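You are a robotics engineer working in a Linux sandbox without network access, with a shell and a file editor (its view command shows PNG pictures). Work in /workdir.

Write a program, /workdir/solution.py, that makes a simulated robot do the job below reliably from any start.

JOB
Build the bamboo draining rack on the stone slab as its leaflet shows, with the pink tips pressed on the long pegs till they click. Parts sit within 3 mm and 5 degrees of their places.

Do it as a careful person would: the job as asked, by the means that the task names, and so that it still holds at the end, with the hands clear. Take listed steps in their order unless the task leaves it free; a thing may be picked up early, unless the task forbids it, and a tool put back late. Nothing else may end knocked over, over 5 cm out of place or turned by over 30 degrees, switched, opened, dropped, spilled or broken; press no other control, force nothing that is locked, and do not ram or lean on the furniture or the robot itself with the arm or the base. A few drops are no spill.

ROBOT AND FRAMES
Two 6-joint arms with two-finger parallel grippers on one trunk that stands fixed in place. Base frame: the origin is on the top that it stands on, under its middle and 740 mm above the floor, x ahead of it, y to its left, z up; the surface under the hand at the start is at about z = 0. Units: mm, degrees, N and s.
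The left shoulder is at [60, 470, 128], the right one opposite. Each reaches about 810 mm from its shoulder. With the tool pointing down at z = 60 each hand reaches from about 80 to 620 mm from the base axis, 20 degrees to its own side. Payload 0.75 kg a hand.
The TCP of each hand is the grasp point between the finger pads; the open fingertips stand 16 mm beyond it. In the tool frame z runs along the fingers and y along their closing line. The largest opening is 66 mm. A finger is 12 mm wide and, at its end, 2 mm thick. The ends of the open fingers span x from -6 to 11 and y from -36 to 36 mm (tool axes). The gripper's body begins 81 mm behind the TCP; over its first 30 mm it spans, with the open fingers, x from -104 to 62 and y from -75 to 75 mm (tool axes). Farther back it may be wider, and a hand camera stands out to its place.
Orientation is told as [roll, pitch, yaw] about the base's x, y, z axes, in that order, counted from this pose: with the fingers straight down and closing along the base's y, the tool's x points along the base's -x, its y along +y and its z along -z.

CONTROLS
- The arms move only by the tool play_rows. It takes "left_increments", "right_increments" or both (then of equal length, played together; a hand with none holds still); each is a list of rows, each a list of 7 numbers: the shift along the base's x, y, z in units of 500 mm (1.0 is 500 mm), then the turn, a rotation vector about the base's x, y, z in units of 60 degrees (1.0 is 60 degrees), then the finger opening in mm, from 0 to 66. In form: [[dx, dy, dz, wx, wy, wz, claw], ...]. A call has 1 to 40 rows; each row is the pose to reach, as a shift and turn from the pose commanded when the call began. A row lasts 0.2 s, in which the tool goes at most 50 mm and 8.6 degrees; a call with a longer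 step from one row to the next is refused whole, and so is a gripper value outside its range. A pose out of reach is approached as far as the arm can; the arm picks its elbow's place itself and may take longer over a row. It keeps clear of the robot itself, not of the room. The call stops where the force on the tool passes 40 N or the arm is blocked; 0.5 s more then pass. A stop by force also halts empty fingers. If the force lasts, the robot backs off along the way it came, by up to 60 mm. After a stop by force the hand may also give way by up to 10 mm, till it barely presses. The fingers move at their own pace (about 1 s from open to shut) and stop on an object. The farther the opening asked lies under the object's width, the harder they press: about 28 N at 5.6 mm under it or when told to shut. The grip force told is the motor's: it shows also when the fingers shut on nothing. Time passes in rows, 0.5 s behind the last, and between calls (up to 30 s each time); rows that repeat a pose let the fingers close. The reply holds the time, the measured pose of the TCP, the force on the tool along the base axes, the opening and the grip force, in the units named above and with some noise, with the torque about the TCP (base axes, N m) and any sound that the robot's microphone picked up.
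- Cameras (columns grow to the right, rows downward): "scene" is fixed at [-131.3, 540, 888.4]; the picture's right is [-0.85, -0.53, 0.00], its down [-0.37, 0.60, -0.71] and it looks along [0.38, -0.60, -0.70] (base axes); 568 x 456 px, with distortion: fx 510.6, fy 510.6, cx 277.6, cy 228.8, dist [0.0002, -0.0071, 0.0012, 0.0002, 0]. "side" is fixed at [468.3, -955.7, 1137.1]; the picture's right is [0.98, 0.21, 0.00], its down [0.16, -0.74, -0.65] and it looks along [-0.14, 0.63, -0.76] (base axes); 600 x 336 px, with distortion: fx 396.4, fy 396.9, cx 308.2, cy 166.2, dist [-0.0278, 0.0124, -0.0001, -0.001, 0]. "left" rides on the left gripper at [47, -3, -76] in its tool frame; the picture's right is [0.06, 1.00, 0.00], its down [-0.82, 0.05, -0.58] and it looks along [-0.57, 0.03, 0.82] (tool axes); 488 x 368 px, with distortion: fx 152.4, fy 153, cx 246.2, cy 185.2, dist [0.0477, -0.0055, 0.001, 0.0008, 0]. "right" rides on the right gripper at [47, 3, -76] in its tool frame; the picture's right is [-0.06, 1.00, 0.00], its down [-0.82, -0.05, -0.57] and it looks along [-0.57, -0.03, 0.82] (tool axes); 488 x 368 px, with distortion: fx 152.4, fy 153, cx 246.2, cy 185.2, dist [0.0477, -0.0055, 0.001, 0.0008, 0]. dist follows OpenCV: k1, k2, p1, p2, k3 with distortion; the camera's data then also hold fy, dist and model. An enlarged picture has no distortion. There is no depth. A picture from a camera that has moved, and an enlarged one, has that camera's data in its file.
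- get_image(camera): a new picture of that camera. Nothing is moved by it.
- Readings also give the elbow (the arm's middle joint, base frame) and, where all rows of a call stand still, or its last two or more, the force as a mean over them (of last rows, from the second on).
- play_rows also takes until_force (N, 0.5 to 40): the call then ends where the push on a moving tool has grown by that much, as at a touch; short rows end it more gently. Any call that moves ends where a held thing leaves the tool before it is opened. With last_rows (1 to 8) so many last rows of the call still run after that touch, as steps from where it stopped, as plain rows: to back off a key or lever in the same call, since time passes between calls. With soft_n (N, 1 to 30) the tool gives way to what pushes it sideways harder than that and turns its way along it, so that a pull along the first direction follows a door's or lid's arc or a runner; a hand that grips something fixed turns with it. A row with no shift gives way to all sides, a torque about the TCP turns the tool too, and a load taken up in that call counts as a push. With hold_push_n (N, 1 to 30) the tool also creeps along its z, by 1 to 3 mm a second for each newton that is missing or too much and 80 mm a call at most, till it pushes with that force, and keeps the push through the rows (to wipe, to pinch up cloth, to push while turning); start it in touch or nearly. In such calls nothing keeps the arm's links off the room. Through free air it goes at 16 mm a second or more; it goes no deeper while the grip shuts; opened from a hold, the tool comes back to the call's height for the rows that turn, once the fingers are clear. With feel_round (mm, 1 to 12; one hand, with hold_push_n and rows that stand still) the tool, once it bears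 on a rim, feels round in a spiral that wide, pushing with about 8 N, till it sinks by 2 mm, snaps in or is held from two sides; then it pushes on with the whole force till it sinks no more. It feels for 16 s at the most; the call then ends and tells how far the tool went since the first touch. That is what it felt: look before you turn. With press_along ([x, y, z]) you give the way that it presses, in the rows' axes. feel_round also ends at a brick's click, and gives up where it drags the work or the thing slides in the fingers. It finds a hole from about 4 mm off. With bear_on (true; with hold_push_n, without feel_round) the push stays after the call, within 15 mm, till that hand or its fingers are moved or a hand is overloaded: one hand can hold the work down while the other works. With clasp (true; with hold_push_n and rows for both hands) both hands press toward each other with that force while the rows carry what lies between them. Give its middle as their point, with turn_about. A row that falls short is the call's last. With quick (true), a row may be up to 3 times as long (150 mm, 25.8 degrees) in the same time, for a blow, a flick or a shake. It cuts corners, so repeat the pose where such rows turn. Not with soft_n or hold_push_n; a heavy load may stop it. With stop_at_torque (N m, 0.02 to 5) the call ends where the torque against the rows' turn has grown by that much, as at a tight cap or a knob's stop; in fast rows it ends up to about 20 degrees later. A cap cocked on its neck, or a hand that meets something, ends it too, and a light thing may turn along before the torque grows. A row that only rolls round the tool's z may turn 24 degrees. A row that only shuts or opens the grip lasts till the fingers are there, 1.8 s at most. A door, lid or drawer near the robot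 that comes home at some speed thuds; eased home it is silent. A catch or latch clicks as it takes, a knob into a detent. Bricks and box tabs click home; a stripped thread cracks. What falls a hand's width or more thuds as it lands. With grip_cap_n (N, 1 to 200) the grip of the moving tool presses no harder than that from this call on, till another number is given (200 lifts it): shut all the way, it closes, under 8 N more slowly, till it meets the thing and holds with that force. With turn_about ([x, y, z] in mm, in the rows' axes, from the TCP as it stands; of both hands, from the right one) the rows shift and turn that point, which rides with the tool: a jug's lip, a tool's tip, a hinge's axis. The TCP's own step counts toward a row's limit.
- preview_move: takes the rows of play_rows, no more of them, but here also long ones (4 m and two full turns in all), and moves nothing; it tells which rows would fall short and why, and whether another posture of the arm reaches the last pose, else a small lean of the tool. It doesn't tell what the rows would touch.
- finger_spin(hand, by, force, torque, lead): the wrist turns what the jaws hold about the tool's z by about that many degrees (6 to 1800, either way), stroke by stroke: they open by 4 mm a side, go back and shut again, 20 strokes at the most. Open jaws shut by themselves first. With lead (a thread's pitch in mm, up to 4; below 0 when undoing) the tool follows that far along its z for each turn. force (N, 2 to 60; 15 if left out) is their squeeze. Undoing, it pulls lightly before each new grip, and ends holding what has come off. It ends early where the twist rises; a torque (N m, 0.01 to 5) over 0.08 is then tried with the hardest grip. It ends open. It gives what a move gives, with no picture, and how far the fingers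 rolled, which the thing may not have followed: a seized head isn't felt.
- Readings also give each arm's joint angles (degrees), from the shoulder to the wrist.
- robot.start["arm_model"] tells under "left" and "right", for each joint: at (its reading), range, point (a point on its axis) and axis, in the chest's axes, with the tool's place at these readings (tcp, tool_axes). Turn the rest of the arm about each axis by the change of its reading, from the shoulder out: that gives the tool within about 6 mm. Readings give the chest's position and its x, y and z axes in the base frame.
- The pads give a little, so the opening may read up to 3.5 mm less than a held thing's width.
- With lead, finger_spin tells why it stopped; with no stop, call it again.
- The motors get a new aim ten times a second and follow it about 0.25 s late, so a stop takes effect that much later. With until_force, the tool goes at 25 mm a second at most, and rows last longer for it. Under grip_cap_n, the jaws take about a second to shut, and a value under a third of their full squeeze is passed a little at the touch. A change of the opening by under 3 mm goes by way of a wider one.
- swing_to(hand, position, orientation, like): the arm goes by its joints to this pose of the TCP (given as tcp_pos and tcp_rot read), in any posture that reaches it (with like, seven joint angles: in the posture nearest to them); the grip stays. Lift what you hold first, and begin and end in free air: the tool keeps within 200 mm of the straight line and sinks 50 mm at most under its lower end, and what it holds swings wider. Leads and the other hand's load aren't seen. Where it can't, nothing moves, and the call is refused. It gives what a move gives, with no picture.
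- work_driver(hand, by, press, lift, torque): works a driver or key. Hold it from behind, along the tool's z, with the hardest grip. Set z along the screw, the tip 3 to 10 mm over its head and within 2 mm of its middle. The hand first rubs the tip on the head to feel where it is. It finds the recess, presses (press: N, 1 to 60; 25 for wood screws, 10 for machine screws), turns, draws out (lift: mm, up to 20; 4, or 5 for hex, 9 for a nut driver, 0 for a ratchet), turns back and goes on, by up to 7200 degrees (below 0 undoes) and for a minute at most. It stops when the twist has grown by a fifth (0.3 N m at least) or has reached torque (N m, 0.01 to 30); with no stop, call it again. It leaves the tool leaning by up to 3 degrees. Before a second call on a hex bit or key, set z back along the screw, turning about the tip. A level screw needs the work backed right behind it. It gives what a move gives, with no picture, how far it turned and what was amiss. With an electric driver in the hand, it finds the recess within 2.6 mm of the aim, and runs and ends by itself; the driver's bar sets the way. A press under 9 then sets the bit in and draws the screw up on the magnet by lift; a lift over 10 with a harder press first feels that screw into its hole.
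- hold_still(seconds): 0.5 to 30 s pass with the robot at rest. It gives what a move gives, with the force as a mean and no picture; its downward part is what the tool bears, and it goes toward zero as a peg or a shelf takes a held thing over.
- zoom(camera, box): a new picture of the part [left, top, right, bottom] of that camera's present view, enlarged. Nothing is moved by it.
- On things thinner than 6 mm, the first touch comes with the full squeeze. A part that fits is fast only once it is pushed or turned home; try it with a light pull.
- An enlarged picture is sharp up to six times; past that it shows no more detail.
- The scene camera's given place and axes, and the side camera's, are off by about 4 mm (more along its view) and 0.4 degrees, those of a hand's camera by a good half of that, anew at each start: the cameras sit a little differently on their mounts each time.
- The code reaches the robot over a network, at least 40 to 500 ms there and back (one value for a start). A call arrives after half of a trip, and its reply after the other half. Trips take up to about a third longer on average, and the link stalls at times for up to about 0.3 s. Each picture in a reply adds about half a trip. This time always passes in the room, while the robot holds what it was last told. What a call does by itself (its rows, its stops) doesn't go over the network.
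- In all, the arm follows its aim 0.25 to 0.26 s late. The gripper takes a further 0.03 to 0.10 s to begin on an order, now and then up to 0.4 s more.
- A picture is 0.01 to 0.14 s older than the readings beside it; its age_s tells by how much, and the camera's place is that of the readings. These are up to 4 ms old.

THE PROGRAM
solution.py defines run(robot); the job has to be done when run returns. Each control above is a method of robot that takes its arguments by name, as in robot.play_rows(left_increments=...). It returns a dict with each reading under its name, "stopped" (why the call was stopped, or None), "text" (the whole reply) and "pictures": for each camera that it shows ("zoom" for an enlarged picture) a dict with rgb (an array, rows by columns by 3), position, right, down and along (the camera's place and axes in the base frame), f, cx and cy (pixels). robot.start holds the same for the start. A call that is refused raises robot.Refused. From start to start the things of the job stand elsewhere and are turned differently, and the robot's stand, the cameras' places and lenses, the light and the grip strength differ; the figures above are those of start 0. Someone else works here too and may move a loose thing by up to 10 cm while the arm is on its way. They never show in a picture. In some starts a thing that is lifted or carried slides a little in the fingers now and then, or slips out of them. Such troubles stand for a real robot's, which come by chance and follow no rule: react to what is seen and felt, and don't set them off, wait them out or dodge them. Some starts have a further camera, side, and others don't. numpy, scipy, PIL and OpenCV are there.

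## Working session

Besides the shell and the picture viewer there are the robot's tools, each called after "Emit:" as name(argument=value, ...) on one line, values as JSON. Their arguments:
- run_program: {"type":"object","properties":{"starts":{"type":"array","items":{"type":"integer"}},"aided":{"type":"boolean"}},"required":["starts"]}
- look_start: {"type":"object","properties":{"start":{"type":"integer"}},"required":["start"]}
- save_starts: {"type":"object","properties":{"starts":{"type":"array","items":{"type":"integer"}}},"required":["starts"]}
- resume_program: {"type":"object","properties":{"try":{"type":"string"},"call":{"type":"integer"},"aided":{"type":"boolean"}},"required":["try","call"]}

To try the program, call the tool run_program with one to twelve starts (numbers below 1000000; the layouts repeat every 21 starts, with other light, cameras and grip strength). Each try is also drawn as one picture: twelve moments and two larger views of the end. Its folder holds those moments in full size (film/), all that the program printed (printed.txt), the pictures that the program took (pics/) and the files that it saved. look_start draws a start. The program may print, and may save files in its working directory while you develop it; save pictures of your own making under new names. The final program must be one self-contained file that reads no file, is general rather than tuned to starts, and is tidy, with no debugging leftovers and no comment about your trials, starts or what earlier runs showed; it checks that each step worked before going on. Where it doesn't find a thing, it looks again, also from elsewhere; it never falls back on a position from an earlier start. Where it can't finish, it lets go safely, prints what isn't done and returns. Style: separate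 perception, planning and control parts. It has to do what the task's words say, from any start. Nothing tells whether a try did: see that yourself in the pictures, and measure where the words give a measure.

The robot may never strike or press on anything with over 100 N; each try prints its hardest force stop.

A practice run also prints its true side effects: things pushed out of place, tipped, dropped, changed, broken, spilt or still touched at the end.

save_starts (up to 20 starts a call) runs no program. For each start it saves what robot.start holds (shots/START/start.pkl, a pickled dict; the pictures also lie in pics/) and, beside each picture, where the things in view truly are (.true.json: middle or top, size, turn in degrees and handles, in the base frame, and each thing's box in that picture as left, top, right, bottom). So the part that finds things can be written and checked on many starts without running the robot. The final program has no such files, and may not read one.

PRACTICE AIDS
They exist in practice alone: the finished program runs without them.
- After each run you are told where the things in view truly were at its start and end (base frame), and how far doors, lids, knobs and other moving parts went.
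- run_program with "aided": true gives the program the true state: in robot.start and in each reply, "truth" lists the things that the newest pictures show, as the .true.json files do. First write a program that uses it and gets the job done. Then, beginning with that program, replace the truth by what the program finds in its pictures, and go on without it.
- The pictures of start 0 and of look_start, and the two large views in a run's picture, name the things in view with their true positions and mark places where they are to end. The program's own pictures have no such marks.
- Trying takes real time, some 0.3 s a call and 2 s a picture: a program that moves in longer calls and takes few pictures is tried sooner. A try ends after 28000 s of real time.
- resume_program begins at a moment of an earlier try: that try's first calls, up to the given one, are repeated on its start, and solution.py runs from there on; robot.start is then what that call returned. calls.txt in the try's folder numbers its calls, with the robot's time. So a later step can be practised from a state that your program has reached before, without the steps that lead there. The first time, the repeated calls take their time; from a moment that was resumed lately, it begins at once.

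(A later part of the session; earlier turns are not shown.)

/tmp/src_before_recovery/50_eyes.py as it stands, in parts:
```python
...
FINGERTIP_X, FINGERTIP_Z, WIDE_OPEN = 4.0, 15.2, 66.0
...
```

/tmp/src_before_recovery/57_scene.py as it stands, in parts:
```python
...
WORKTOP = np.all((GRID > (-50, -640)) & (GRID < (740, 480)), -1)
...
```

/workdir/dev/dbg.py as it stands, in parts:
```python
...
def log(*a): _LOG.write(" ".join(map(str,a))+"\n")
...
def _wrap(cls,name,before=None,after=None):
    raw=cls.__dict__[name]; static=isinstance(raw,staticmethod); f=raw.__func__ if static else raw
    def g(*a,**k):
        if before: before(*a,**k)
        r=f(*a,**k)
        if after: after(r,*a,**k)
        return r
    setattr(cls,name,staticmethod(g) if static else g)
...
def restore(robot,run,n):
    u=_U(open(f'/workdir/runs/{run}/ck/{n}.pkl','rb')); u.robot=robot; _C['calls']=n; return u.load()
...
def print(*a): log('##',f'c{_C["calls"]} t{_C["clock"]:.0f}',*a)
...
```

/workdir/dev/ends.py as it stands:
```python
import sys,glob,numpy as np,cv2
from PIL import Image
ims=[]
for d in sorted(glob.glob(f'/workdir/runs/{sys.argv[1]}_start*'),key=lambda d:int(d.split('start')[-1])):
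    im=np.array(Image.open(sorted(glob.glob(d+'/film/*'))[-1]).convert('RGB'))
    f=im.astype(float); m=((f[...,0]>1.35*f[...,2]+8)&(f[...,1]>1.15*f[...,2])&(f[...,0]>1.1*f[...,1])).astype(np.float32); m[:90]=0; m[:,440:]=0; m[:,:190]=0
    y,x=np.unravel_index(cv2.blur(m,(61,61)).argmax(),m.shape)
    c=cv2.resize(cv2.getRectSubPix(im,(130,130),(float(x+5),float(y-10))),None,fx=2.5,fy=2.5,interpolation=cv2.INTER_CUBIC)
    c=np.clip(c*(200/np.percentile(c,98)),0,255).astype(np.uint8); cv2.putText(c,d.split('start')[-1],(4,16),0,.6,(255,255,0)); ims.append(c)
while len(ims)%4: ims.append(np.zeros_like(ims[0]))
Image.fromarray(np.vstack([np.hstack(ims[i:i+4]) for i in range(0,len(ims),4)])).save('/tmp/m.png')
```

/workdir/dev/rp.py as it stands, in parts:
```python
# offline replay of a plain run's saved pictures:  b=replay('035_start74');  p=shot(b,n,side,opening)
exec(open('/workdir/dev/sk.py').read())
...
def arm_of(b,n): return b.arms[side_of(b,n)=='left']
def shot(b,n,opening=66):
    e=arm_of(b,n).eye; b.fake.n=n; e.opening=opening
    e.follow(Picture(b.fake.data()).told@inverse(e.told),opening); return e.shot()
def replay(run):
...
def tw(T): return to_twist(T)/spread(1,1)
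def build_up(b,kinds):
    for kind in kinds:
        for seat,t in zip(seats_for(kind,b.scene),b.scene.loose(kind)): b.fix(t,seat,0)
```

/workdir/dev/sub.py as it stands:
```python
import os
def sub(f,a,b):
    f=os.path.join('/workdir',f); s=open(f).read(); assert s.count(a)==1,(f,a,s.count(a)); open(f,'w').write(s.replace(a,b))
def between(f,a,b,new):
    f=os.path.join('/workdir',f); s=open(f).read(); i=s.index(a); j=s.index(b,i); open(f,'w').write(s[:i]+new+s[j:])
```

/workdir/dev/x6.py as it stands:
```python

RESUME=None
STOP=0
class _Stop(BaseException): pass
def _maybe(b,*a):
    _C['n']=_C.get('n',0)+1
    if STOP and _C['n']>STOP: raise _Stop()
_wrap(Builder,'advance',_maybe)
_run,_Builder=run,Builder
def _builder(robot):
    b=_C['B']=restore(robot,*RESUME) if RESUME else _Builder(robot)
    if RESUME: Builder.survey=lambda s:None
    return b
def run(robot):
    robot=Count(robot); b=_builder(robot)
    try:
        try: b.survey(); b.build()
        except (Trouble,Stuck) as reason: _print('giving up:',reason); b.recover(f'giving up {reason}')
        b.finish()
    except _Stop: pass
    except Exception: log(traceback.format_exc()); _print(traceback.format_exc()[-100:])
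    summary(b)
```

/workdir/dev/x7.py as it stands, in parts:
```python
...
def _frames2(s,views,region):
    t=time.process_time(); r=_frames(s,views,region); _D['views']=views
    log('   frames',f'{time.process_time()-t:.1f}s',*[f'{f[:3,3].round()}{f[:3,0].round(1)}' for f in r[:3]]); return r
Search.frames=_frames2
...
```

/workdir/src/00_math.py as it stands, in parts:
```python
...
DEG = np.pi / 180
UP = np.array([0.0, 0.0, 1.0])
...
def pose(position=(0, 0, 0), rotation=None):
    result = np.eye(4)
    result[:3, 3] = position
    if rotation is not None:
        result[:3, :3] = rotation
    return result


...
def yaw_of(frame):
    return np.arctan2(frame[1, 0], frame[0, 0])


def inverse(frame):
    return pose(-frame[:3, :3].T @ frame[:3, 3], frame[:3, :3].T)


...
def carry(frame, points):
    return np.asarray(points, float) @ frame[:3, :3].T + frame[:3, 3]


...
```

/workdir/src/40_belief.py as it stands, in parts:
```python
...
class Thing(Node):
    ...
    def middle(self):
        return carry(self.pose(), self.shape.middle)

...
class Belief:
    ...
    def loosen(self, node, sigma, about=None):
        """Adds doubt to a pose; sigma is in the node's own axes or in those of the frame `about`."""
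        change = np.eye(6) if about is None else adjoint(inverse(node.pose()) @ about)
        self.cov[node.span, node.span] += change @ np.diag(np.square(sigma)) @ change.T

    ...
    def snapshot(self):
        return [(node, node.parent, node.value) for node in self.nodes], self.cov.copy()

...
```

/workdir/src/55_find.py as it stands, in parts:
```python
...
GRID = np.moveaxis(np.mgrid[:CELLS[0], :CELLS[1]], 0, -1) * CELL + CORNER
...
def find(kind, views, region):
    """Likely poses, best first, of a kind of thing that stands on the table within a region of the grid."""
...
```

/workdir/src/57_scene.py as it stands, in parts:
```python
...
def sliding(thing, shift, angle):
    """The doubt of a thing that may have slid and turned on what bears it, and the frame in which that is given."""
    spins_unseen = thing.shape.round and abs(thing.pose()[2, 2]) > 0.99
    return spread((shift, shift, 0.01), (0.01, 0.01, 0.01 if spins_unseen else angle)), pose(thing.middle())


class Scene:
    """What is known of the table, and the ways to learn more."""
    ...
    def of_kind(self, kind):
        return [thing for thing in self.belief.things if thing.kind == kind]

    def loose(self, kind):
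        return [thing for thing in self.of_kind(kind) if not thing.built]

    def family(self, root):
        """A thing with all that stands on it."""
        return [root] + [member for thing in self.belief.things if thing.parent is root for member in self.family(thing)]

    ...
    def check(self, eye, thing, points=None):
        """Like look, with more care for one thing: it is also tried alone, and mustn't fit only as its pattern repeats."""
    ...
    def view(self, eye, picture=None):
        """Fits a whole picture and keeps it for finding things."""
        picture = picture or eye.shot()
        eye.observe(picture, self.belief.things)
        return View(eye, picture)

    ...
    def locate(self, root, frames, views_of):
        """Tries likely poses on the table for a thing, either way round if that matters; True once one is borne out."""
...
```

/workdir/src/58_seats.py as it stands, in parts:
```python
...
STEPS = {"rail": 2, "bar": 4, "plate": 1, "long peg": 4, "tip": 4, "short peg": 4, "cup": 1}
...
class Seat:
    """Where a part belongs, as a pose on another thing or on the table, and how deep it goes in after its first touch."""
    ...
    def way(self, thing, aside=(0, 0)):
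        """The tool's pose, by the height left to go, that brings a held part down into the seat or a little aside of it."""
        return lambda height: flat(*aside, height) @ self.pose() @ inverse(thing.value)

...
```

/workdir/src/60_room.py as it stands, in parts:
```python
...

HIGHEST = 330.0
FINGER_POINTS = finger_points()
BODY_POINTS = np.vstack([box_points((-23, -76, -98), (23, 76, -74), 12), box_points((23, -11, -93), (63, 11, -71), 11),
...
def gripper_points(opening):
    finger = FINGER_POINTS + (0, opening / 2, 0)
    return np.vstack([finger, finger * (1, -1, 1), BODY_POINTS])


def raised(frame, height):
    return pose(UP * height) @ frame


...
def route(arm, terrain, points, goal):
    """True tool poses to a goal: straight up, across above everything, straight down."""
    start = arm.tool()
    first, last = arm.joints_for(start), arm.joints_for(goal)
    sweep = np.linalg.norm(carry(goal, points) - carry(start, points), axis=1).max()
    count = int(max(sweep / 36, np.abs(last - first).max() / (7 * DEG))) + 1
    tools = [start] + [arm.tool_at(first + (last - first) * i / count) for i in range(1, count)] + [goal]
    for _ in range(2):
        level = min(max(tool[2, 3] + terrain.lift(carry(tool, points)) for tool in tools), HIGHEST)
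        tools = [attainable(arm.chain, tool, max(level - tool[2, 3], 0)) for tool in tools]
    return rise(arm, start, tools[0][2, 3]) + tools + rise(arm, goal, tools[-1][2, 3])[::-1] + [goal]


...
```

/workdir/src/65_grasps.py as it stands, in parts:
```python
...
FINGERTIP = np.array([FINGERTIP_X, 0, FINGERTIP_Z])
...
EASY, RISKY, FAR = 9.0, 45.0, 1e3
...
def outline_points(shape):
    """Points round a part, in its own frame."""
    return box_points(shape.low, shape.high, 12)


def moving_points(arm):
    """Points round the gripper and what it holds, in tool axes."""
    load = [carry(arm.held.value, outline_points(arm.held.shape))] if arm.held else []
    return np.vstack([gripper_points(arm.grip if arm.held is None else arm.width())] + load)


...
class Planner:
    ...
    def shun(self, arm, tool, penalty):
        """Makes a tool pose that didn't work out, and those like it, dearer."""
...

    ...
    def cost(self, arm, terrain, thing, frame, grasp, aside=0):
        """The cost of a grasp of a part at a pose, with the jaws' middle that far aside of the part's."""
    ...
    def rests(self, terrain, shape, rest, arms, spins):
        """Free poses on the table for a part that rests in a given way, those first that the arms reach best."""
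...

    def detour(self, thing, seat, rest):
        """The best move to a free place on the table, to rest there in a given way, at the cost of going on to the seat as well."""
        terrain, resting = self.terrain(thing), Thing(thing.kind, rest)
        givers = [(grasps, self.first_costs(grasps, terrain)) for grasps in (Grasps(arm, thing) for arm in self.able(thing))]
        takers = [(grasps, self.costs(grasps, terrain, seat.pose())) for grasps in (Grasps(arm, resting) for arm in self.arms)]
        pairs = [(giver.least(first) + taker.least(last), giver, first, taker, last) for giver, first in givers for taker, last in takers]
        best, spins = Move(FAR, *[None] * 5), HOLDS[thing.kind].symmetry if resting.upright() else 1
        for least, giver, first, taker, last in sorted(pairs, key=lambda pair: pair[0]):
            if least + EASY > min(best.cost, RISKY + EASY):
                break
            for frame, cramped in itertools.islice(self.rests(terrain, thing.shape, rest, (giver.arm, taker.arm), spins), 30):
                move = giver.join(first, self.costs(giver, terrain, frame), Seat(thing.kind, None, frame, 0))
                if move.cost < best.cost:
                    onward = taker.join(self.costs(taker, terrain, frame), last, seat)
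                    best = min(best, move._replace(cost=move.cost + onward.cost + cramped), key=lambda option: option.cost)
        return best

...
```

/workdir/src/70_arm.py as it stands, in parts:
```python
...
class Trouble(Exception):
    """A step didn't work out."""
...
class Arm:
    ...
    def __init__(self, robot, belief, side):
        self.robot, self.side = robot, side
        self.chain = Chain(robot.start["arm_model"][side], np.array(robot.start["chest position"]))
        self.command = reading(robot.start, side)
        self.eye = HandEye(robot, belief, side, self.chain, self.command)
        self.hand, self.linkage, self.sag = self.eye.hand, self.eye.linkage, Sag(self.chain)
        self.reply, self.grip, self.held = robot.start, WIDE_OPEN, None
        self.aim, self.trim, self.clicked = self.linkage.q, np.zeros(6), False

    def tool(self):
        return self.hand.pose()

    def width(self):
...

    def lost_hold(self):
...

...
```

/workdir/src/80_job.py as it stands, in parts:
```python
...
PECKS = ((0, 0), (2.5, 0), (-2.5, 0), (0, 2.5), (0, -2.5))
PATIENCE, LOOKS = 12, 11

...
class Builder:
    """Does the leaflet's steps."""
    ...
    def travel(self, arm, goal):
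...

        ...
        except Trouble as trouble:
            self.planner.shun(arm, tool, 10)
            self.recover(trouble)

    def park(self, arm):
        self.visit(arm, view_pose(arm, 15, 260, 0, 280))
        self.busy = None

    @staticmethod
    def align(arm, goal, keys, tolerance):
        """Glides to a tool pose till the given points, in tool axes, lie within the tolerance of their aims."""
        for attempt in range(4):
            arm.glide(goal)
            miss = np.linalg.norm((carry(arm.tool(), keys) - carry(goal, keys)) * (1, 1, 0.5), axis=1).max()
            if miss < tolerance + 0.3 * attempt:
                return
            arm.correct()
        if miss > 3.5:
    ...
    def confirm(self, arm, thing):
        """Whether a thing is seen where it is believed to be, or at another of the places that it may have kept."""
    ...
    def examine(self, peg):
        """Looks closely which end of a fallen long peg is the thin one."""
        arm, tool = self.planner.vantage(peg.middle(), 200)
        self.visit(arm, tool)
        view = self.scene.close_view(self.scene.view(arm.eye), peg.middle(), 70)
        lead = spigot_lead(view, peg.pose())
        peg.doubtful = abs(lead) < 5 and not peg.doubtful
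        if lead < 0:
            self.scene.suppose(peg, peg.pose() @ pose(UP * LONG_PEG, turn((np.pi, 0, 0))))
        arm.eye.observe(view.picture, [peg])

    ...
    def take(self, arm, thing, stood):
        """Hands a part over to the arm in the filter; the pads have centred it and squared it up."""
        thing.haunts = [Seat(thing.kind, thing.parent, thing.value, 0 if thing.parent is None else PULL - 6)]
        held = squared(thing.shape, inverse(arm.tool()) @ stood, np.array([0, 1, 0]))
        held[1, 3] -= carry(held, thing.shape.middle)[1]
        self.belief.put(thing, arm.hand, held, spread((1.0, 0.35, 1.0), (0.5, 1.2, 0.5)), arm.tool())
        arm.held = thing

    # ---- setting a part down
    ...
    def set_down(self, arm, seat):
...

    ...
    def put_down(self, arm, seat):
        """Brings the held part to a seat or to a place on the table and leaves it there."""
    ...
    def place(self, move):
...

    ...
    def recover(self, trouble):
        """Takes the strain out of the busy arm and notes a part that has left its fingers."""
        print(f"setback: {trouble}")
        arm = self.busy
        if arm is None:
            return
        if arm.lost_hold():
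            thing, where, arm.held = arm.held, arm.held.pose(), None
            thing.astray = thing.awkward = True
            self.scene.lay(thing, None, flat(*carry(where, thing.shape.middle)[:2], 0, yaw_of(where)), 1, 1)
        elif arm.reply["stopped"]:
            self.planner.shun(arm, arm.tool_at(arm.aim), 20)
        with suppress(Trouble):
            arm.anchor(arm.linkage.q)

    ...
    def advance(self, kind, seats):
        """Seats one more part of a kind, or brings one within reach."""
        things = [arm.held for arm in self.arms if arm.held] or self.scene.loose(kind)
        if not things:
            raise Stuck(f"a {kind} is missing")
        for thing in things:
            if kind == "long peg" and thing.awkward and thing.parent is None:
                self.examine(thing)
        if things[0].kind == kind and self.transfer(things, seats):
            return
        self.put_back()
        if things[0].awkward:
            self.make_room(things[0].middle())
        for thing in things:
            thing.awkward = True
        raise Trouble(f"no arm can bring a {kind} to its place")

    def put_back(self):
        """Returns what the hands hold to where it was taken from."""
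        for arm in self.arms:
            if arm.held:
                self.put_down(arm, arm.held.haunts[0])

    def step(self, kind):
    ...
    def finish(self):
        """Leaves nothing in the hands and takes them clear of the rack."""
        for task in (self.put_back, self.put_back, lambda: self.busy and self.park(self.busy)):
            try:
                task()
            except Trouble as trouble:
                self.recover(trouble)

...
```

```bash
cd /workdir; cat > /tmp/e4.py <<'EOF'
exec(open('/workdir/dev/sub.py').read())
sub('src/60_room.py','''HIGHEST = 330.0
''','''HIGHEST, ROOM_TO_SLIDE = 330.0, 12.0
''')
sub('src/60_room.py','''    """True tool poses to a goal: straight up, across above everything, straight down."""
    start = arm.tool()
''','''    """True tool poses to a goal: straight up, across above everything, straight down."""
    start = arm.tool()
    if arm.held:
        load = carry(arm.held.value, outline_points(arm.held.shape))
        points = np.vstack([points, load - ROOM_TO_SLIDE * start[2, :3]])
''')
sub('src/65_grasps.py','''    def detour(self, thing, seat, rest):''','''    def clearing(self, arm):
        """A free place on the table to which an arm can take the part that it holds, without tilting it."""
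        thing, terrain, level = arm.held, self.terrain(arm.held), pose(rotation=arm.held.pose()[:3, :3])
        rest = raised(level, -carry(level, outline_points(thing.shape))[:, 2].min())
        places = itertools.islice(self.rests(terrain, thing.shape, rest, [arm], 1), 120)
        frame, _ = min(places, key=lambda place: place[1] + self.cost(arm, terrain, thing, place[0], inverse(thing.value)))
        return Seat(thing.kind, None, frame, 0)

    def detour(self, thing, seat, rest):''')
sub('src/80_job.py','''PATIENCE, LOOKS = 12, 11''','''PATIENCE, RETRIES, LOOKS = 20, 4, 11''')
sub('src/80_job.py','''        arm.held = thing
''','''        arm.held, arm.setbacks = thing, 0
''')
sub('src/70_arm.py','''        self.reply, self.grip, self.held = robot.start, WIDE_OPEN, None
''','''        self.reply, self.grip, self.held, self.setbacks = robot.start, WIDE_OPEN, None, 0
''')
sub('src/80_job.py','''        if arm is None:
            return
        if arm.lost_hold():''','''        if arm is None:
            return
        arm.setbacks += 1
        if arm.lost_hold():''')
sub('src/80_job.py','''        things = [arm.held for arm in self.arms if arm.held] or self.scene.loose(kind)
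        if not things:''','''        if any(arm.held and arm.setbacks >= RETRIES for arm in self.arms):
            return self.put_back()
        things = [arm.held for arm in self.arms if arm.held] or self.scene.loose(kind)
        if not things:''')
sub('src/80_job.py','''        """Returns what the hands hold to where it was taken from."""
        for arm in self.arms:
            if arm.held:
                self.put_down(arm, arm.held.haunts[0])
''','''        """Returns what the hands hold to where it was taken from; after many setbacks any free place will do."""
        for arm in self.arms:
            if arm.held and arm.setbacks < RETRIES:
                self.put_down(arm, arm.held.haunts[0])
            elif arm.held:
                self.lay_aside(arm)
''')
sub('src/80_job.py','''    @staticmethod
    def lower(arm''','''    def lay_aside(self, arm):
        """Leaves the held part at a free place on the table, to be sought there afresh."""
        thing, seat = arm.held, self.planner.clearing(arm)
        self.planner.shun(arm, seat.way(thing)(0), 10)
        self.travel(arm, seat.way(thing)(36))
        self.set_down(arm, seat)
        thing.astray = thing.awkward = True
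        thing.haunts = []

    @staticmethod
    def lower(arm''')
sub('src/80_job.py','''        for task in (self.put_back, self.put_back, lambda: self.busy and self.park(self.busy)):''','''        for task in [self.put_back] * (RETRIES + 2) + [lambda: self.busy and self.park(self.busy)]:''')
EOF
python3 /tmp/e4.py; sed -n '/^def route/,/^def rise/p' src/60_room.py; cat dev/mk.sh; cat dev/drops.sh; cat dev/f.sh
```

```text
def route(arm, terrain, points, goal):
    """True tool poses to a goal: straight up, across above everything, straight down."""
    start = arm.tool()
    if arm.held:
        load = carry(arm.held.value, outline_points(arm.held.shape))
        points = np.vstack([points, load - ROOM_TO_SLIDE * start[2, :3]])
    first, last = arm.joints_for(start), arm.joints_for(goal)
    sweep = np.linalg.norm(carry(goal, points) - carry(start, points), axis=1).max()
    count = int(max(sweep / 36, np.abs(last - first).max() / (7 * DEG))) + 1
    tools = [start] + [arm.tool_at(first + (last - first) * i / count) for i in range(1, count)] + [goal]
    for _ in range(2):
        level = min(max(tool[2, 3] + terrain.lift(carry(tool, points)) for tool in tools), HIGHEST)
        tools = [attainable(arm.chain, tool, max(level - tool[2, 3], 0)) for tool in tools]
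    return rise(arm, start, tools[0][2, 3]) + tools + rise(arm, goal, tools[-1][2, 3])[::-1] + [goal]


def rise(arm, tool, level):
#!/bin/bash
# mk.sh [extra files]: build solution.py from src plus experiment files
cd /workdir; cat src/*.py "$@" > solution.py; python3 -m py_compile solution.py && wc -l solution.py
#!/bin/bash
for d in /workdir/runs/$1_start*; do echo "-- ${d##*_}"; grep -a '^DROP\|^##\|FOUND\|^STUCK' $d/log.txt | grep -av 'slipped out' | sed 's/ \[(.*//; s/setback: //; s/## //; s/ t[0-9]* / /; s/the //g; s/\[ */[/g; s/  */ /g; s/\.[0-9][0-9]* / /g' | cut -c1-${2:-60} | tr '\n' '|' | cut -c1-${3:-900}; echo; done
f () { awk -v a=$3 -v b=$4 '/^== checkpoint/{c=$3} {if(c>=a&&c<b)print}' runs/$1_start$2/log.txt | grep -av "merit\|^    look" | cut -c1-${5:-150}; }
```

```bash
cd /workdir; cat > /tmp/e5.py <<'EOF'
exec(open('/workdir/dev/sub.py').read())
sub('src/60_room.py','''HIGHEST, ROOM_TO_SLIDE = 330.0, 12.0
''','''HIGHEST = 330.0
''')
sub('src/60_room.py','''    if arm.held:
        load = carry(arm.held.value, outline_points(arm.held.shape))
        points = np.vstack([points, load - ROOM_TO_SLIDE * start[2, :3]])
''','')
sub('src/65_grasps.py','''    """Points round the gripper and what it holds, in tool axes."""
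    load = [carry(arm.held.value, outline_points(arm.held.shape))] if arm.held else []
    return np.vstack([gripper_points(arm.grip if arm.held is None else arm.width())] + load)
''','''    """Points round the gripper and what it holds, in tool axes, with room for that to slide down a little."""
    if arm.held is None:
        return gripper_points(arm.grip)
    load = carry(arm.held.value, outline_points(arm.held.shape))
    return np.vstack([gripper_points(arm.width()), load, load - 12 * UP @ arm.tool()[:3, :3]])
''')
sub('src/65_grasps.py','''        """A free place on the table to which an arm can take the part that it holds, without tilting it."""''','''        """A free place on the table to which an arm can take the part that it holds without tilting it, if there is one."""''')
sub('src/65_grasps.py','''        places = itertools.islice(self.rests(terrain, thing.shape, rest, [arm], 1), 120)
        frame, _ = min(places, key=lambda place: place[1] + self.cost(arm, terrain, thing, place[0], inverse(thing.value)))
        return Seat(thing.kind, None, frame, 0)
''','''        places = [(cramped + self.cost(arm, terrain, thing, frame, inverse(thing.value)), Seat(thing.kind, None, frame, 0))
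                  for frame, cramped in itertools.islice(self.rests(terrain, thing.shape, rest, [arm], 1), 120)]
        return min(places, key=lambda place: place[0], default=(FAR, None))[1]
''')
sub('src/80_job.py','''        thing, seat = arm.held, self.planner.clearing(arm)
''','''        thing, seat = arm.held, self.planner.clearing(arm)
        if seat is None:
            raise Trouble(f"there is no room for the {thing.kind} on the table")
''')
EOF
python3 /tmp/e5.py; cat > /tmp/r74.py <<'EOF'
exec(open('/workdir/dev/rp.py').read())
def chk(b,e,n,op,thing):
    p=shot(b,n,op); e.shot=lambda box=None:p; r=b.scene.check(e,thing); del e.shot; return r
for s in sys.argv[1:]:
    b=replay('035_start'+s); nm=b.fake.names; ks=sorted(nm)
    for n in ks[19:60]:
        if nm[n]=='zoom': continue
        arm=arm_of(b,n); e=arm.eye; p=shot(b,n,42); tip=carry(arm.tool(),FINGERTIP)
        rails=[r for r in b.scene.of_kind('rail') if np.linalg.norm(carry(r.pose(),(18,0,0))[:2]-tip[:2])<14 and tip[2]<85 and not r.built]
        if not rails: continue
        r=rails[0]; r.built=True; b.belief.loosen(r,*sliding(r,1.2,.5)); t=time.process_time(); print(s,n,chk(b,e,n,42,r).get(r),f'{time.process_time()-t:.1f}s',flush=True)
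        if s=='74' and n<72:
            r.built=False; views=[b.scene.view(e,shot(b,n,42))]; was=r.pose()
            print('locate',b.scene.locate(r,find('rail',views,WORKTOP&(np.linalg.norm(GRID-r.middle()[:2],axis=-1)<200)),lambda f:views),tw(inverse(was)@r.pose())); r.built=True
b=replay('035_start74'); build_up(b,['rail','bar','plate']); h=b.scene.of_kind('holder')[0]; e=b.arms[0].eye; arm=b.arms[0]
views=[b.scene.view(e,shot(b,n)) for n in (555,)]
print(b.scene.locate(h,find('holder',views,WORKTOP),lambda f:views),h.pose()[:3,3],yaw_of(h.pose())/DEG)
pegs=[t for t in b.scene.family(h)[1:] if t.kind=='long peg']
for n in (567,572,578,685):
  for peg in pegs[:3]:
    before=b.belief.snapshot(); p=shot(b,n); e.shot=lambda box=None:p; print(n,b.confirm(arm,peg),tw(peg.value)[3:5].round(),end=';'); del e.shot
    b.belief.restore(before)
  print()
EOF
time python3 /tmp/r74.py 74 75 20 78 80 2>&1 | tail -50
```

```text
74 97 0 0.2s
75 130 0.9850800957315462 0.2s
20 131 0.9833434885056697 0.2s
78 132 0.9276148665060743 0.2s
80 127 0.9100964334999719 0.2s
True [ 336.36 -420.01   -0.  ] -3.893907618577803
567 True [6. 6.];567 True [6. 6.];567 True [5. 6.];
572 False [-0. -0.];572 True [6. 6.];572 True [4. 6.];
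578 True [6. 6.];578 True [6. 6.];578 True [4. 6.];
685 False [-0. -0.];685 True [6. 6.];685 True [4. 6.];
real	1m39.984s
user	1m36.515s
sys	0m3.374s
```

```bash
cd /workdir; cat > dev/x8.py <<'EOF'

# lay-aside harness: the first part of some kinds never goes in till it was laid aside
import zlib
_E={}
_line_up=Builder.line_up
def _balky(self,arm,seat):
    if 'plan' not in _E:
        rng=np.random.default_rng(zlib.crc32(self.eyes[0].wide.told.tobytes())); _E['plan']={k for k in STEPS if rng.random()<.6}; log('PLAN',_E['plan'])
    if arm.held.kind in _E['plan']: raise Trouble('balks')
    _line_up(self,arm,seat)
Builder.line_up=_balky
_wrap(Builder,'lay_aside',lambda s,a:(log('DROP aside',a.held.kind),_E.get('plan',set()).discard(a.held.kind)))
EOF
dev/mk.sh dev/dbg.py dev/x6.py dev/x8.py
```

```text
2809 solution.py
```

Emit:
run_program(starts=[74,76,3,10], aided=true)

```text
start 74: the program ran to its end; ended at 1605 s after 932 calls; force stops 0; side effects: none; picture: runs/038_start74/film.png
truly, at the start (base frame, mm): drip slab middle [306.0, -132.0, 11.0], turned -92.0 degrees; notched rail middle [436.0, -113.0, 19.0], turned -91.0 degrees; notched rail middle [477.0, -135.0, 19.0], turned -90.0 degrees; cross bar middle [176.0, 227.0, 10.0], turned 29.0 degrees; cross bar middle [331.0, 129.0, 10.0], turned 6.0 degrees; cross bar middle [121.0, -112.0, 10.0], turned 35.0 degrees; cross bar middle [280.0, 172.0, 10.0], turned 6.0 degrees; long peg middle [181.0, -355.0, 69.0], turned -85.0 degrees; long peg middle [221.0, -352.0, 69.0], turned -85.0 degrees; long peg middle [262.0, -348.0, 69.0], turned -85.0 degrees; long peg middle [303.0, -345.0, 69.0], turned -85.0 degrees; short peg middle [184.0, -399.0, 46.0], turned -85.0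 degrees; short peg middle [225.0, -396.0, 46.0], turned -85.0 degrees; short peg middle [266.0, -392.0, 46.0], turned -85.0 degrees; short peg middle [307.0, -389.0, 46.0], turned -85.0 degrees; cup plate middle [451.0, 144.0, 7.0], turned 3.0 degrees
truly, at the end (base frame, mm): drip slab middle [306.0, -132.0, 11.0], turned -92.0 degrees; notched rail middle [355.0, -134.0, 33.0], turned -92.0 degrees; notched rail middle [255.0, -130.0, 33.0], turned -92.0 degrees; cross bar middle [309.0, -42.0, 34.0], turned 88.0 degrees; cross bar middle [305.0, -132.0, 34.0], turned 88.0 degrees; cross bar middle [311.0, 3.0, 34.0], turned -92.0 degrees; cross bar middle [307.0, -87.0, 34.0], turned 88.0 degrees; long peg middle [259.0, -41.0, 83.0], turned -33.0 degrees; long peg middle [361.0, 1.0, 83.0], turned -110.0 degrees; long peg middle [261.0, 5.0, 83.0], turned -16.0 degrees; long peg middle [359.0, -44.0, 83.0], turned -46.0 degrees; short peg middle [355.0, -134.0, 60.0], turned -47.0 degrees; short peg middle [257.0, -86.0, 60.0], turned 16.0 degrees; short peg middle [255.0, -130.0, 60.0], turned -18.0 degrees; short peg middle [357.0, -89.0, 60.0], turned 179.0 degrees; cup plate middle [302.0, -227.0, 45.0], turned -92.0 degrees
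open: {} 932 1605

start 76: the program ran to its end; ended at 1485 s after 792 calls; force stops 0; side effects: none; picture: runs/038_start76/film.png
truly, at the start (base frame, mm): drip slab middle [310.0, -129.0, 11.0], turned -90.0 degrees; notched rail middle [430.0, -143.0, 19.0], turned -92.0 degrees; notched rail middle [494.0, -153.0, 19.0], turned -89.0 degrees; cross bar middle [137.0, 213.0, 10.0], turned -155.0 degrees; cross bar middle [259.0, 164.0, 10.0], turned 22.0 degrees; cross bar middle [104.0, 12.0, 10.0], turned -163.0 degrees; cross bar middle [401.0, 140.0, 10.0], turned 13.0 degrees; long peg middle [185.0, -324.0, 69.0], turned -104.0 degrees; long peg middle [225.0, -333.0, 69.0], turned -104.0 degrees; long peg middle [264.0, -343.0, 69.0], turned -104.0 degrees; long peg middle [304.0, -353.0, 69.0], turned -104.0 degrees; short peg middle [174.0, -367.0, 46.0], turned -104.0 degrees; short peg middle [214.0, -376.0, 46.0], turned -104.0 degrees; short peg middle [254.0, -386.0, 46.0], turned -104.0 degrees; short peg middle [294.0, -395.0, 46.0], turned -104.0 degrees; cup plate middle [522.0, 166.0, 7.0], turned -82.0 degrees
truly, at the end (base frame, mm): drip slab middle [310.0, -129.0, 11.0], turned -90.0 degrees; notched rail middle [360.0, -129.0, 33.0], turned -90.0 degrees; notched rail middle [260.0, -129.0, 33.0], turned -90.0 degrees; cross bar middle [310.0, -39.0, 34.0], turned -90.0 degrees; cross bar middle [310.0, -84.0, 34.0], turned 91.0 degrees; cross bar middle [310.0, -129.0, 34.0], turned 90.0 degrees; cross bar middle [309.0, 6.0, 34.0], turned 90.0 degrees; long peg middle [359.0, 6.0, 83.0], turned -57.0 degrees; long peg middle [360.0, -39.0, 83.0], turned -29.0 degrees; long peg middle [259.0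, 6.0, 83.0], turned -41.0 degrees; long peg middle [260.0, -40.0, 83.0], turned -45.0 degrees; short peg middle [261.0, -130.0, 60.0], turned -59.0 degrees; short peg middle [360.0, -129.0, 60.0], turned -14.0 degrees; short peg middle [260.0, -84.0, 60.0], turned 1.0 degrees; short peg middle [360.0, -84.0, 60.0], turned -168.0 degrees; cup plate middle [311.0, -225.0, 45.0], turned 90.0 degrees
open: {} 792 1485

start 3: the program ran to its end; ended at 1443 s after 802 calls; force stops 0; side effects: none; picture: runs/038_start3/film.png
truly, at the start (base frame, mm): drip slab middle [141.0, -187.0, 11.0], turned -165.0 degrees; notched rail middle [387.0, -15.0, 19.0], turned -92.0 degrees; notched rail middle [482.0, -127.0, 19.0], turned -91.0 degrees; cross bar middle [231.0, 112.0, 10.0], turned -177.0 degrees; cross bar middle [274.0, 168.0, 10.0], turned -3.0 degrees; cross bar middle [331.0, 45.0, 10.0], turned -1.0 degrees; cross bar middle [141.0, 38.0, 10.0], turned 165.0 degrees; long peg middle [319.0, -347.0, 69.0], turned -92.0 degrees; long peg middle [360.0, -349.0, 69.0], turned -92.0 degrees; long peg middle [401.0, -350.0, 69.0], turned -92.0 degrees; long peg middle [442.0, -351.0, 69.0], turned -92.0 degrees; short peg middle [317.0, -391.0, 46.0], turned -92.0 degrees; short peg middle [358.0, -393.0, 46.0], turned -92.0 degrees; short peg middle [399.0, -394.0, 46.0], turned -92.0 degrees; short peg middle [440.0, -395.0, 46.0], turned -92.0 degrees; cup plate middle [460.0, 129.0, 7.0], turned 5.0 degrees
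truly, at the end (base frame, mm): drip slab middle [141.0, -187.0, 11.0], turned -165.0 degrees; notched rail middle [128.0, -139.0, 33.0], turned -165.0 degrees; notched rail middle [154.0, -236.0, 33.0], turned -165.0 degrees; cross bar middle [141.0, -187.0, 34.0], turned -165.0 degrees; cross bar middle [184.0, -176.0, 34.0], turned 15.0 degrees; cross bar middle [228.0, -164.0, 34.0], turned 15.0 degrees; cross bar middle [271.0, -152.0, 34.0], turned -164.0 degrees; long peg middle [284.0, -200.0, 83.0], turned -90.0 degrees; long peg middle [241.0, -212.0, 83.0], turned -29.0 degrees; long peg middle [258.0, -103.0, 83.0], turned -60.0 degrees; long peg middle [215.0, -115.0, 83.0], turned -31.0 degrees; short peg middle [171.0, -127.0, 60.0], turned -88.0 degrees; short peg middle [197.0, -224.0, 60.0], turned -89.0 degrees; short peg middle [154.0, -235.0, 60.0], turned -74.0 degrees; short peg middle [128.0, -139.0, 60.0], turned -63.0 degrees; cup plate middle [50.0, -213.0, 45.0], turned 15.0 degrees
open: {} 802 1443

start 10: the program ran to its end; ended at 1701 s after 906 calls; force stops 1, the hardest at 43 N; side effects: none; picture: runs/038_start10/film.png
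truly, at the start (base frame, mm): drip slab middle [299.0, -130.0, 11.0], turned -90.0 degrees; notched rail middle [412.0, -172.0, 19.0], turned -88.0 degrees; notched rail middle [466.0, -167.0, 19.0], turned -92.0 degrees; cross bar middle [111.0, 56.0, 10.0], turned 10.0 degrees; cross bar middle [178.0, 14.0, 10.0], turned -4.0 degrees; cross bar middle [318.0, 130.0, 10.0], turned -26.0 degrees; cross bar middle [183.0, 221.0, 10.0], turned -24.0 degrees; long peg middle [219.0, -362.0, 69.0], turned -77.0 degrees; long peg middle [258.0, -352.0, 69.0], turned -77.0 degrees; long peg middle [298.0, -343.0, 69.0], turned -77.0 degrees; long peg middle [338.0, -333.0, 69.0], turned -77.0 degrees; short peg middle [229.0, -404.0, 46.0], turned -77.0 degrees; short peg middle [268.0, -395.0, 46.0], turned -77.0 degrees; short peg middle [308.0, -386.0, 46.0], turned -77.0 degrees; short peg middle [348.0, -376.0, 46.0], turned -77.0 degrees; cup plate middle [547.0, 237.0, 7.0], turned 174.0 degrees
truly, at the end (base frame, mm): drip slab middle [299.0, -130.0, 11.0], turned -90.0 degrees; notched rail middle [349.0, -131.0, 33.0], turned -90.0 degrees; notched rail middle [249.0, -131.0, 33.0], turned -90.0 degrees; cross bar middle [299.0, -131.0, 34.0], turned 90.0 degrees; cross bar middle [299.0, 4.0, 34.0], turned -90.0 degrees; cross bar middle [299.0, -86.0, 34.0], turned 90.0 degrees; cross bar middle [299.0, -41.0, 34.0], turned 90.0 degrees; long peg middle [349.0, 4.0, 83.0], turned -31.0 degrees; long peg middle [249.0, 5.0, 83.0], turned -30.0 degrees; long peg middle [349.0, -41.0, 83.0], turned -30.0 degrees; long peg middle [249.0, -40.0, 83.0], turned -30.0 degrees; short peg middle [249.0, -131.0, 60.0], turned -15.0 degrees; short peg middle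 [349.0, -131.0, 60.0], turned 61.0 degrees; short peg middle [349.0, -86.0, 60.0], turned 1.0 degrees; short peg middle [249.0, -86.0, 60.0], turned -58.0 degrees; cup plate middle [298.0, -226.0, 45.0], turned -90.0 degrees
open: {} 906 1701
```

```bash
cd /workdir; for s in 74 76 3 10; do echo "-- $s"; grep -a '^DROP\|^##\|FOUND\|^STUCK\|^SEEK\|!!' runs/038_start$s/log.txt | grep -av 'balks\|snap' | sed 's/ \[(.*//; s/setback: //; s/## //; s/ t[0-9]* / /; s/the //g; s/\[ */[/g; s/  */ /g; s/\.[0-9][0-9]* / /g' | cut -c1-110 | tr '\n' '|' | cut -c1-1400; echo; done; grep -ah SIGHT runs/038_start*/log.txt | awk '{m=$0; sub(/.* (rail|bar|plate|peg|tip|cup) /,"",m); split(m,a," "); if (a[1]<0.7) print}' | cut -c1-100 | sort | uniq -c | sort -k2 | head -30; python3 dev/ends.py 038
```

```text
-- 74
 !! 141 stopped in row 17 (right hand): held thing left tool; commanded pose is now measured one ['stopped in |c141 right arm was stopped: stopped in row 17 (right hand): held thing left tool; commanded pose is now measur|SEEK bar [264 -114 0. ]| FOUND [208 -109 29.46] [0 -0 0.91]|DROP aside bar|SEEK bar [89 -98 0.13]| FOUND [89 -98 10.13] [0. -0. 1.]|DROP aside long peg|SEEK long peg [89 -99 0.04]| FOUND [89 -99 62.54] [0. 0. 1.]|DROP aside tip|SEEK tip [169 -98 0.19] []| FOUND [169 -99 9.43] [0 0 1. ] []|DROP aside short peg|SEEK short peg [89 -99 0.07]| FOUND [89 -99 40.07] [0 -0. 1. ]| !! 897 stopped in row 9 (right hand): held thing left tool; commanded pose is now measured one ['stopped in r|c897 right arm was stopped: stopped in row 9 (right hand): held thing left tool; commanded pose is now measure|SEEK cup [427 -389 0. ] []| FOUND [427 -391 52 ] [-0. 0. 1.] []|

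-- 76
c192 bar doesn't go in|c208 left arm doesn't get to its aim|DROP aside cup|SEEK cup [430 -437 0.21] []| FOUND [430 -438 52.71] [-0. 0 1. ] []|

-- 3
DROP aside plate|SEEK plate [410 -199 1.01]| FOUND [410 -199 8.01] [0 0. 1. ]|DROP aside tip|SEEK tip [391 -258 0.11] []| FOUND [391 -258 9.36] [-0. -0 1. ] []|

-- 10
DROP aside rail|SEEK rail [90 -218 1.28]| FOUND [90. -218 13.28] [-0 0 1. ]|DROP aside bar|SEEK bar [89 -119 0.34]| FOUND [89 -119 10.34] [0. 0 1. ]|c276 bar isn't where it was|SEEK bar [111 56 0. ]| FOUND [160 6 10. ] [-0. 0. 1.]|c632 no arm can bring a tip to its place|DROP aside short peg|SEEK short peg [169 -98 0.03]| FOUND [169 -99 40.03] [0. -0. 1.]| !! 694 stopped in row 8 (right hand): force on tool passed its limit at 43 N (readings are from after stop); |c694 right arm was stopped: stopped in row 8 (right hand): force on tool passed its limit at 43 N (readings ar|c725 no arm can bring a tip to its place|

      1    SIGHT2 bar 0.57 slid [ 0.02 -0.01 -0.   -0.04 -0.09 -0.05]
      1    SIGHT2 bar 0.66 slid [-0.07 -0.02  0.09  0.07 -0.05 -0.01]
      1    SIGHT2 cup 0.68 slid [ 0.02 -0.01 -0.02  0.01 -0.   -0.  ]
      1    SIGHT2 cup 0.69 slid [ 0.03 -0.01 -0.05 -0.04 -0.   -0.  ]
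      1    SIGHT2 long peg 0.60 slid [ 0.04  0.07 -0.22 -0.1  -0.13  0.  ]
      1    SIGHT2 long peg 0.66 slid [ 0.02  0.07 -0.15 -0.07 -0.17  0.01]
      1    SIGHT2 long peg 0.66 slid [ 0.16  0.02 -0.2   0.04 -0.08 -0.02]
      1    SIGHT2 short peg 0.39 slid [ 0.1  -0.01 -0.08  0.02 -0.11 -0.  ]
      1    SIGHT2 short peg 0.51 slid [-0.14 -0.06  0.15  0.08  0.03 -0.  ]
      1    SIGHT2 short peg 0.60 slid [-0.18 -0.06  0.28  0.   -0.03 -0.01]
      1    SIGHT2 short peg 0.62 slid [-0.04  0.04  0.05  0.04 -0.08  0.01]
      1    SIGHT2 short peg 0.63 slid [-0.07  0.09 -0.01 -0.07 -0.09  0.01]
      1    SIGHT2 short peg 0.64 slid [ 0.13  0.01 -0.1   0.01 -0.16 -0.  ]
      1    SIGHT2 short peg 0.65 slid [-0.08 -0.14 -0.01  0.03 -0.1  -0.02]
      1    SIGHT2 short peg 0.66 slid [ 0.02  0.08 -0.07  0.02 -0.14  0.01]
      1    SIGHT2 tip 0.67 slid [ 0.19 -0.02 -0.27  0.02 -0.38 -0.  ]
      1    SIGHT4 bar 0.69 slid [-0.58  0.05  0.2   0.1   0.12 -0.07]
      1    SIGHT4 cup 0.66 slid [-0.06  0.01  0.13 -0.04  0.03  0.01]
      1    SIGHT4 cup 0.67 slid [ 0.06  0.01 -0.11  0.01 -0.01  0.  ]
      1    SIGHT4 cup 0.67 slid [ 0.12 -0.01 -0.05 -0.18  0.16 -0.  ]
      1    SIGHT4 cup 0.67 slid [-0.    0.01 -0.02 -0.02 -0.    0.  ]
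      1    SIGHT4 cup 0.69 slid [-0.08 -0.07 -0.15 -0.37 -0.02 -0.01]
      1    SIGHT4 tip 0.64 slid [-1.6  -0.1   2.84  0.06 -0.77 -0.02]
```

View /tmp/m.png

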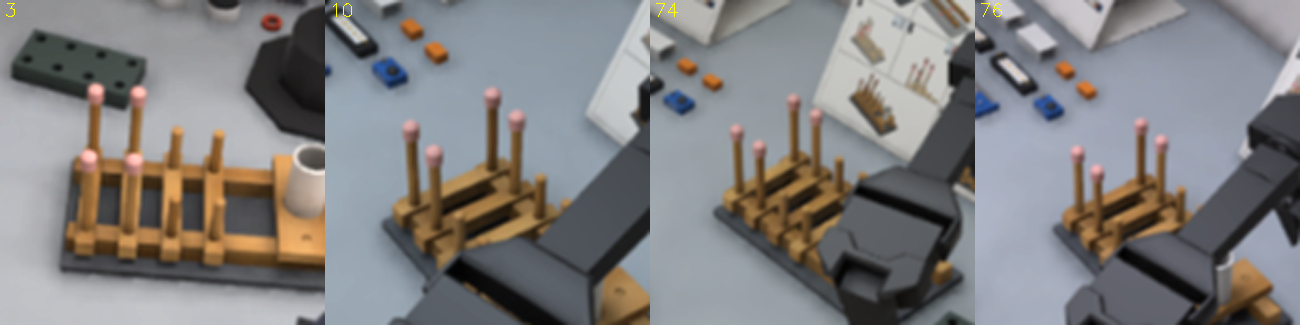

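```bash
cd /workdir; . dev/f.sh; f 038 10 630 790 135 | grep -av "glide\|lower\|press\|feel" | head -60; f 038 76 185 215 135 | grep -av "glide" | head -40
```

```text
== checkpoint 632 tip
  recover w37.3 F[-3. -7. -2.] off[-1.03 -1.68  2.23]
## c632 t1107 setback: no arm can bring a tip to its place
== checkpoint 633 tip
PICK c635 t1110 right short peg at [ 225. -411.    6.] cost 0.2 tilt 0 yaw 16 spin 75 aside 0 at [ 0.  0. 54.] tool [ 0.  0. -1.]
  held [ 0.63 -0.01  0.85  0.    0.12  0.17] w10.6 F[-2. -0. -2.] off[-2.65 -1.3  -2.36]
   SIGHT4 short peg 0.94 slid [ 0.62 -0.1  -1.02 -0.    0.31 -0.01]
  recover w10.6 F[ 2. -0.  1.] off[ 2.72 -0.87  3.36]
## c649 t1152 setback: balks
== checkpoint 650 tip
   SIGHT4 short peg 0.93 slid [-0.94  0.01  1.29  0.03  0.11  0.01]
  recover w10.6 F[ 0. -1.  2.] off[1.7  0.67 3.13]
## c656 t1164 setback: balks
== checkpoint 657 tip
   SIGHT4 short peg 0.92 slid [-0.22  0.01  0.51 -0.01  0.08  0.01]
  recover w10.6 F[0. 0. 2.] off[1.63 0.71 3.32]
## c663 t1170 setback: balks
== checkpoint 664 tip
   SIGHT4 short peg 0.92 slid [-0.14 -0.    0.36 -0.02  0.1   0.01]
  recover w10.6 F[ 1. -1.  2.] off[1.65 0.37 3.26]
## c670 t1177 setback: balks
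== checkpoint 671 tip
DROP aside short peg
 SETDOWN [ 170.   -100.      0.03] 74.70111838274929
  released
SEEK short peg [169.28 -98.98   0.03] [([168.0, -99.0, 40.0], -16.0, 0), ([259.0, -401.0, 46.0], -75.0, 0), ([299.0, -391.0, 46.0], -75
 FOUND [169.21 -99.45  40.03] [ 0. -0.  1.] [([168.0, -99.0, 40.0], -16.0, 0), ([259.0, -401.0, 46.0], -75.0, 0), ([299.0, -391.0, 46.0
== checkpoint 685 tip
PICK c689 t1241 right tip at [ 202. -502.    0.] cost 41.5 tilt 40 yaw 30 spin 210 aside -10 at [-4.  9.  8.] tool [ 0.64  0.   -0.77]
   !! 694 stopped in row 8 (right hand): the force on the tool passed its limit at 43 N (the readings are from after the stop); the com
  recover w57.5 F[-1.  0.  4.] off[8.13 2.54 9.74]
## c694 t1250 setback: the right arm was stopped: stopped in row 8 (right hand): the force on the tool passed its limit at 43 N (the re
== checkpoint 695 tip
PICK c697 t1250 right short peg at [ 261. -401.    6.] cost 0.1 tilt 0 yaw 15 spin 90 aside 0 at [ 0.  0. 54.] tool [ 0. -0. -1.]
  held [-0.1   0.01  0.62 -0.    0.09 -0.2 ] w10.4 F[-0.  0. -0.] off[-2.05 -0.89 -1.86]
   SIGHT4 short peg 0.96 slid [-0.22 -0.04  0.87  0.01  0.64  0.  ]
 INSERT [61.5 22.   6. ] stretch 0.58 w10.4 F[0. 0. 1.] err[ 0.08 -3.14 42.14 -0.55 -0.24  0.18]
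   SIGHT2 short peg 0.93 slid [ 0.44 -0.01 -0.43  0.01 -0.27  0.  ]
  inserted True w10.4 F[-1.  0.  4.] err[ 0.42 -0.65  0.16 -0.11 -0.02  0.34] tool [-0.42 -0.66 -0.16]
  released
  RESULT short peg [-0.11 -0.15  0.44  0.05 -0.02  0.34] true-belief [-2.2  0.3] z[6.0, 86.0]
  recover w32.5 F[ 0. -1. -2.] off[-2.86 -1.73 -4.88]
## c725 t1314 setback: no arm can bring a tip to its place
== checkpoint 726 tip
PICK c728 t1316 right tip at [ 202. -501.    0.] cost 34.7 tilt 50 yaw -150 spin -165 aside 10 at [-8.  7.  9.] tool [-0.77 -0.   -0.64
  held [ -0.85 -10.     0.58  -0.01  -0.2   -0.01] w15.7 F[0. 0. 0.] off[ 0.81  0.52 -0.33]
   SIGHT4 tip 0.64 slid [-1.6  -0.1   2.84  0.06 -0.77 -0.02]
 INSERT [  0.    0.  116.2] stretch 0.67 w15.7 F[1. 2. 2.] err[-0.78 -1.18 32.51  0.39  0.7   0.47]
   SIGHT2 tip 0.84 slid [-0.12 -0.08  0.16  0.04  0.01 -0.02]
   !! 760 None ['heard: snap']
  inserted True w15.7 F[-0.  0.  8.] err[ 1.81 -0.47 -0.19 -0.47 -0.09 -0.12] tool [ 0.99  1.31 -0.91]
  released
  RESULT tip [ 0.57  0.18  0.08 -0.28 -0.24 -0.36] 
== checkpoint 765 short peg
PICK c767 t1457 right short peg at [169. -99.   0.] cost 0.0 tilt 0 yaw 60 spin -195 aside 0 at [ 0.  0. 54.] tool [-0.  0. -1.]
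  held [ 0.36  0.01  0.28  0.   -0.1  -0.12] w10.4 F[-0.  0.  0.] off[0.23 0.2  0.23]
   SIGHT4 short peg 0.94 slid [ 0.58 -0.11 -0.98 -0.36 -0.1  -0.01]
 INSERT [  0. -50.  20.] stretch 0.73 w10.4 F[0. 0. 2.] err[ 2.72  1.2  46.84 -0.08 -0.64  0.03]
   SIGHT2 short peg 0.66 slid [ 0.02  0.08 -0.07  0.02 -0.14  0.01]
  inserted True w10.4 F[1. 1. 2.] err[-0.85  0.07 -1.27  0.07  0.09  0.04] tool [ 0.84 -0.17  1.27]
== checkpoint 193 bar
   SIGHT4 bar 0.96 slid [ 0.06 -0.03  0.01 -0.13 -0.57 -0.11]
 INSERT [-45.   0.  24.] stretch 0.97 w19.1 F[ 2. -4.  1.] err[-2.12 -2.1  36.64 -0.29  0.09 -0.43]
   SIGHT2 bar 0.81 slid [ 0.04  0.02  0.04 -0.   -0.09 -0.03]
  recover w19.1 F[ 2. -7. -1.] err[ 0.44  0.27  9.59  0.56  0.08 -0.45]
## c208 t391 setback: the left arm doesn't get to its aim
== checkpoint 209 bar
   SIGHT4 bar 0.98 slid [-0.02 -0.   -0.09 -0.09  0.08 -0.02]
 INSERT [-135.    0.   24.] stretch 0.83 w19.1 F[ 1. -5.  0.] err[-1.73 -1.88 28.51  0.54  0.26 -0.38]
   SIGHT2 bar 0.93 slid [ 0.04  0.01  0.07  0.    0.01 -0.04]
   lower 10.0 w19.1 F[ 1. -2. -0.] err[ 0.29 -1.19 10.46 -0.24  0.16  0.15]
   lower 0 w19.1 F[-1. -3.  3.] err[-0.08 -0.34 -0.05  0.45  0.1   0.18]
  inserted True w19.1 F[-1. -3.  3.] err[-0.08 -0.34 -0.05  0.45  0.1   0.18] tool [ 0.1  -0.34 -0.  ]
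  released
  RESULT bar [-0.17  0.08  0.19  0.58  0.04  0.13] true-belief [-1.52 -0.91] z[24.0, 44.0]
```

```bash
cd /workdir; . dev/f.sh; f 038 10 685 695 170; ls runs/038_start10/ov | tr '\n' ' ' | grep -o '\(6[89]\|7[23]\)[0-9]\.jpg' | tr '\n' ' '; sed -n '690,696p' runs/038_start10/calls.txt | cut -c1-200; grep -a "PICK.*tip at \[ 20[0-9]\. -50" runs/03[0-9]_start*/log.txt | cut -c1-190
```

```text
== checkpoint 685 tip
PICK c689 t1241 right tip at [ 202. -502.    0.] cost 41.5 tilt 40 yaw 30 spin 210 aside -10 at [-4.  9.  8.] tool [ 0.64  0.   -0.77]
   !! 694 stopped in row 8 (right hand): the force on the tool passed its limit at 43 N (the readings are from after the stop); the commanded pose is now the measured one
  recover w57.5 F[-1.  0.  4.] off[8.13 2.54 9.74]
## c694 t1250 setback: the right arm was stopped: stopped in row 8 (right hand): the force on the tool passed its limit at 43 N (the readings are from after the stop); th
684.jpg 685.jpg 692.jpg 693.jpg 725.jpg 732.jpg 733.jpg 690 1245.7 s play_rows
691 1246.6 s swing_to
692 1246.7 s get_image
693 1247.1 s zoom
694 1249.5 s play_rows
695 1250.3 s swing_to
696 1261.7 s preview_move
runs/032_start52/log.txt:PICK c543 t972 right tip at [ 203. -501.    0.] cost 36.2 tilt 40 yaw 15 spin 165 aside -10 at [-3.  9.  8.] tool [ 0.64  0.   -0.77]
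runs/032_start52/log.txt:PICK c553 t1018 right tip at [ 202. -501.    0.] cost 39.2 tilt 40 yaw 15 spin 165 aside -10 at [-3.  9.  8.] tool [ 0.64  0.   -0.77]
runs/032_start52/log.txt:PICK c562 t1057 right tip at [ 202. -501.    0.] cost 42.2 tilt 40 yaw 15 spin 165 aside -10 at [-3.  9.  8.] tool [ 0.64  0.   -0.77]
runs/032_start52/log.txt:PICK c601 t1179 right tip at [ 203. -501.    0.] cost 21.1 tilt 50 yaw -150 spin -195 aside 10 at [-8.  7.  9.] tool [-0.77 -0.   -0.64]
runs/034_start73/log.txt:PICK c793 t1634 right tip at [ 202. -500.    0.] cost 31.1 tilt 32 yaw 15 spin 180 aside -19 at [-6. 18.  8.] tool [ 0.53 -0.   -0.85]
runs/038_start10/log.txt:PICK c689 t1241 right tip at [ 202. -502.    0.] cost 41.5 tilt 40 yaw 30 spin 210 aside -10 at [-4.  9.  8.] tool [ 0.64  0.   -0.77]
runs/038_start10/log.txt:PICK c728 t1316 right tip at [ 202. -501.    0.] cost 34.7 tilt 50 yaw -150 spin -165 aside 10 at [-8.  7.  9.] tool [-0.77 -0.   -0.64]
```

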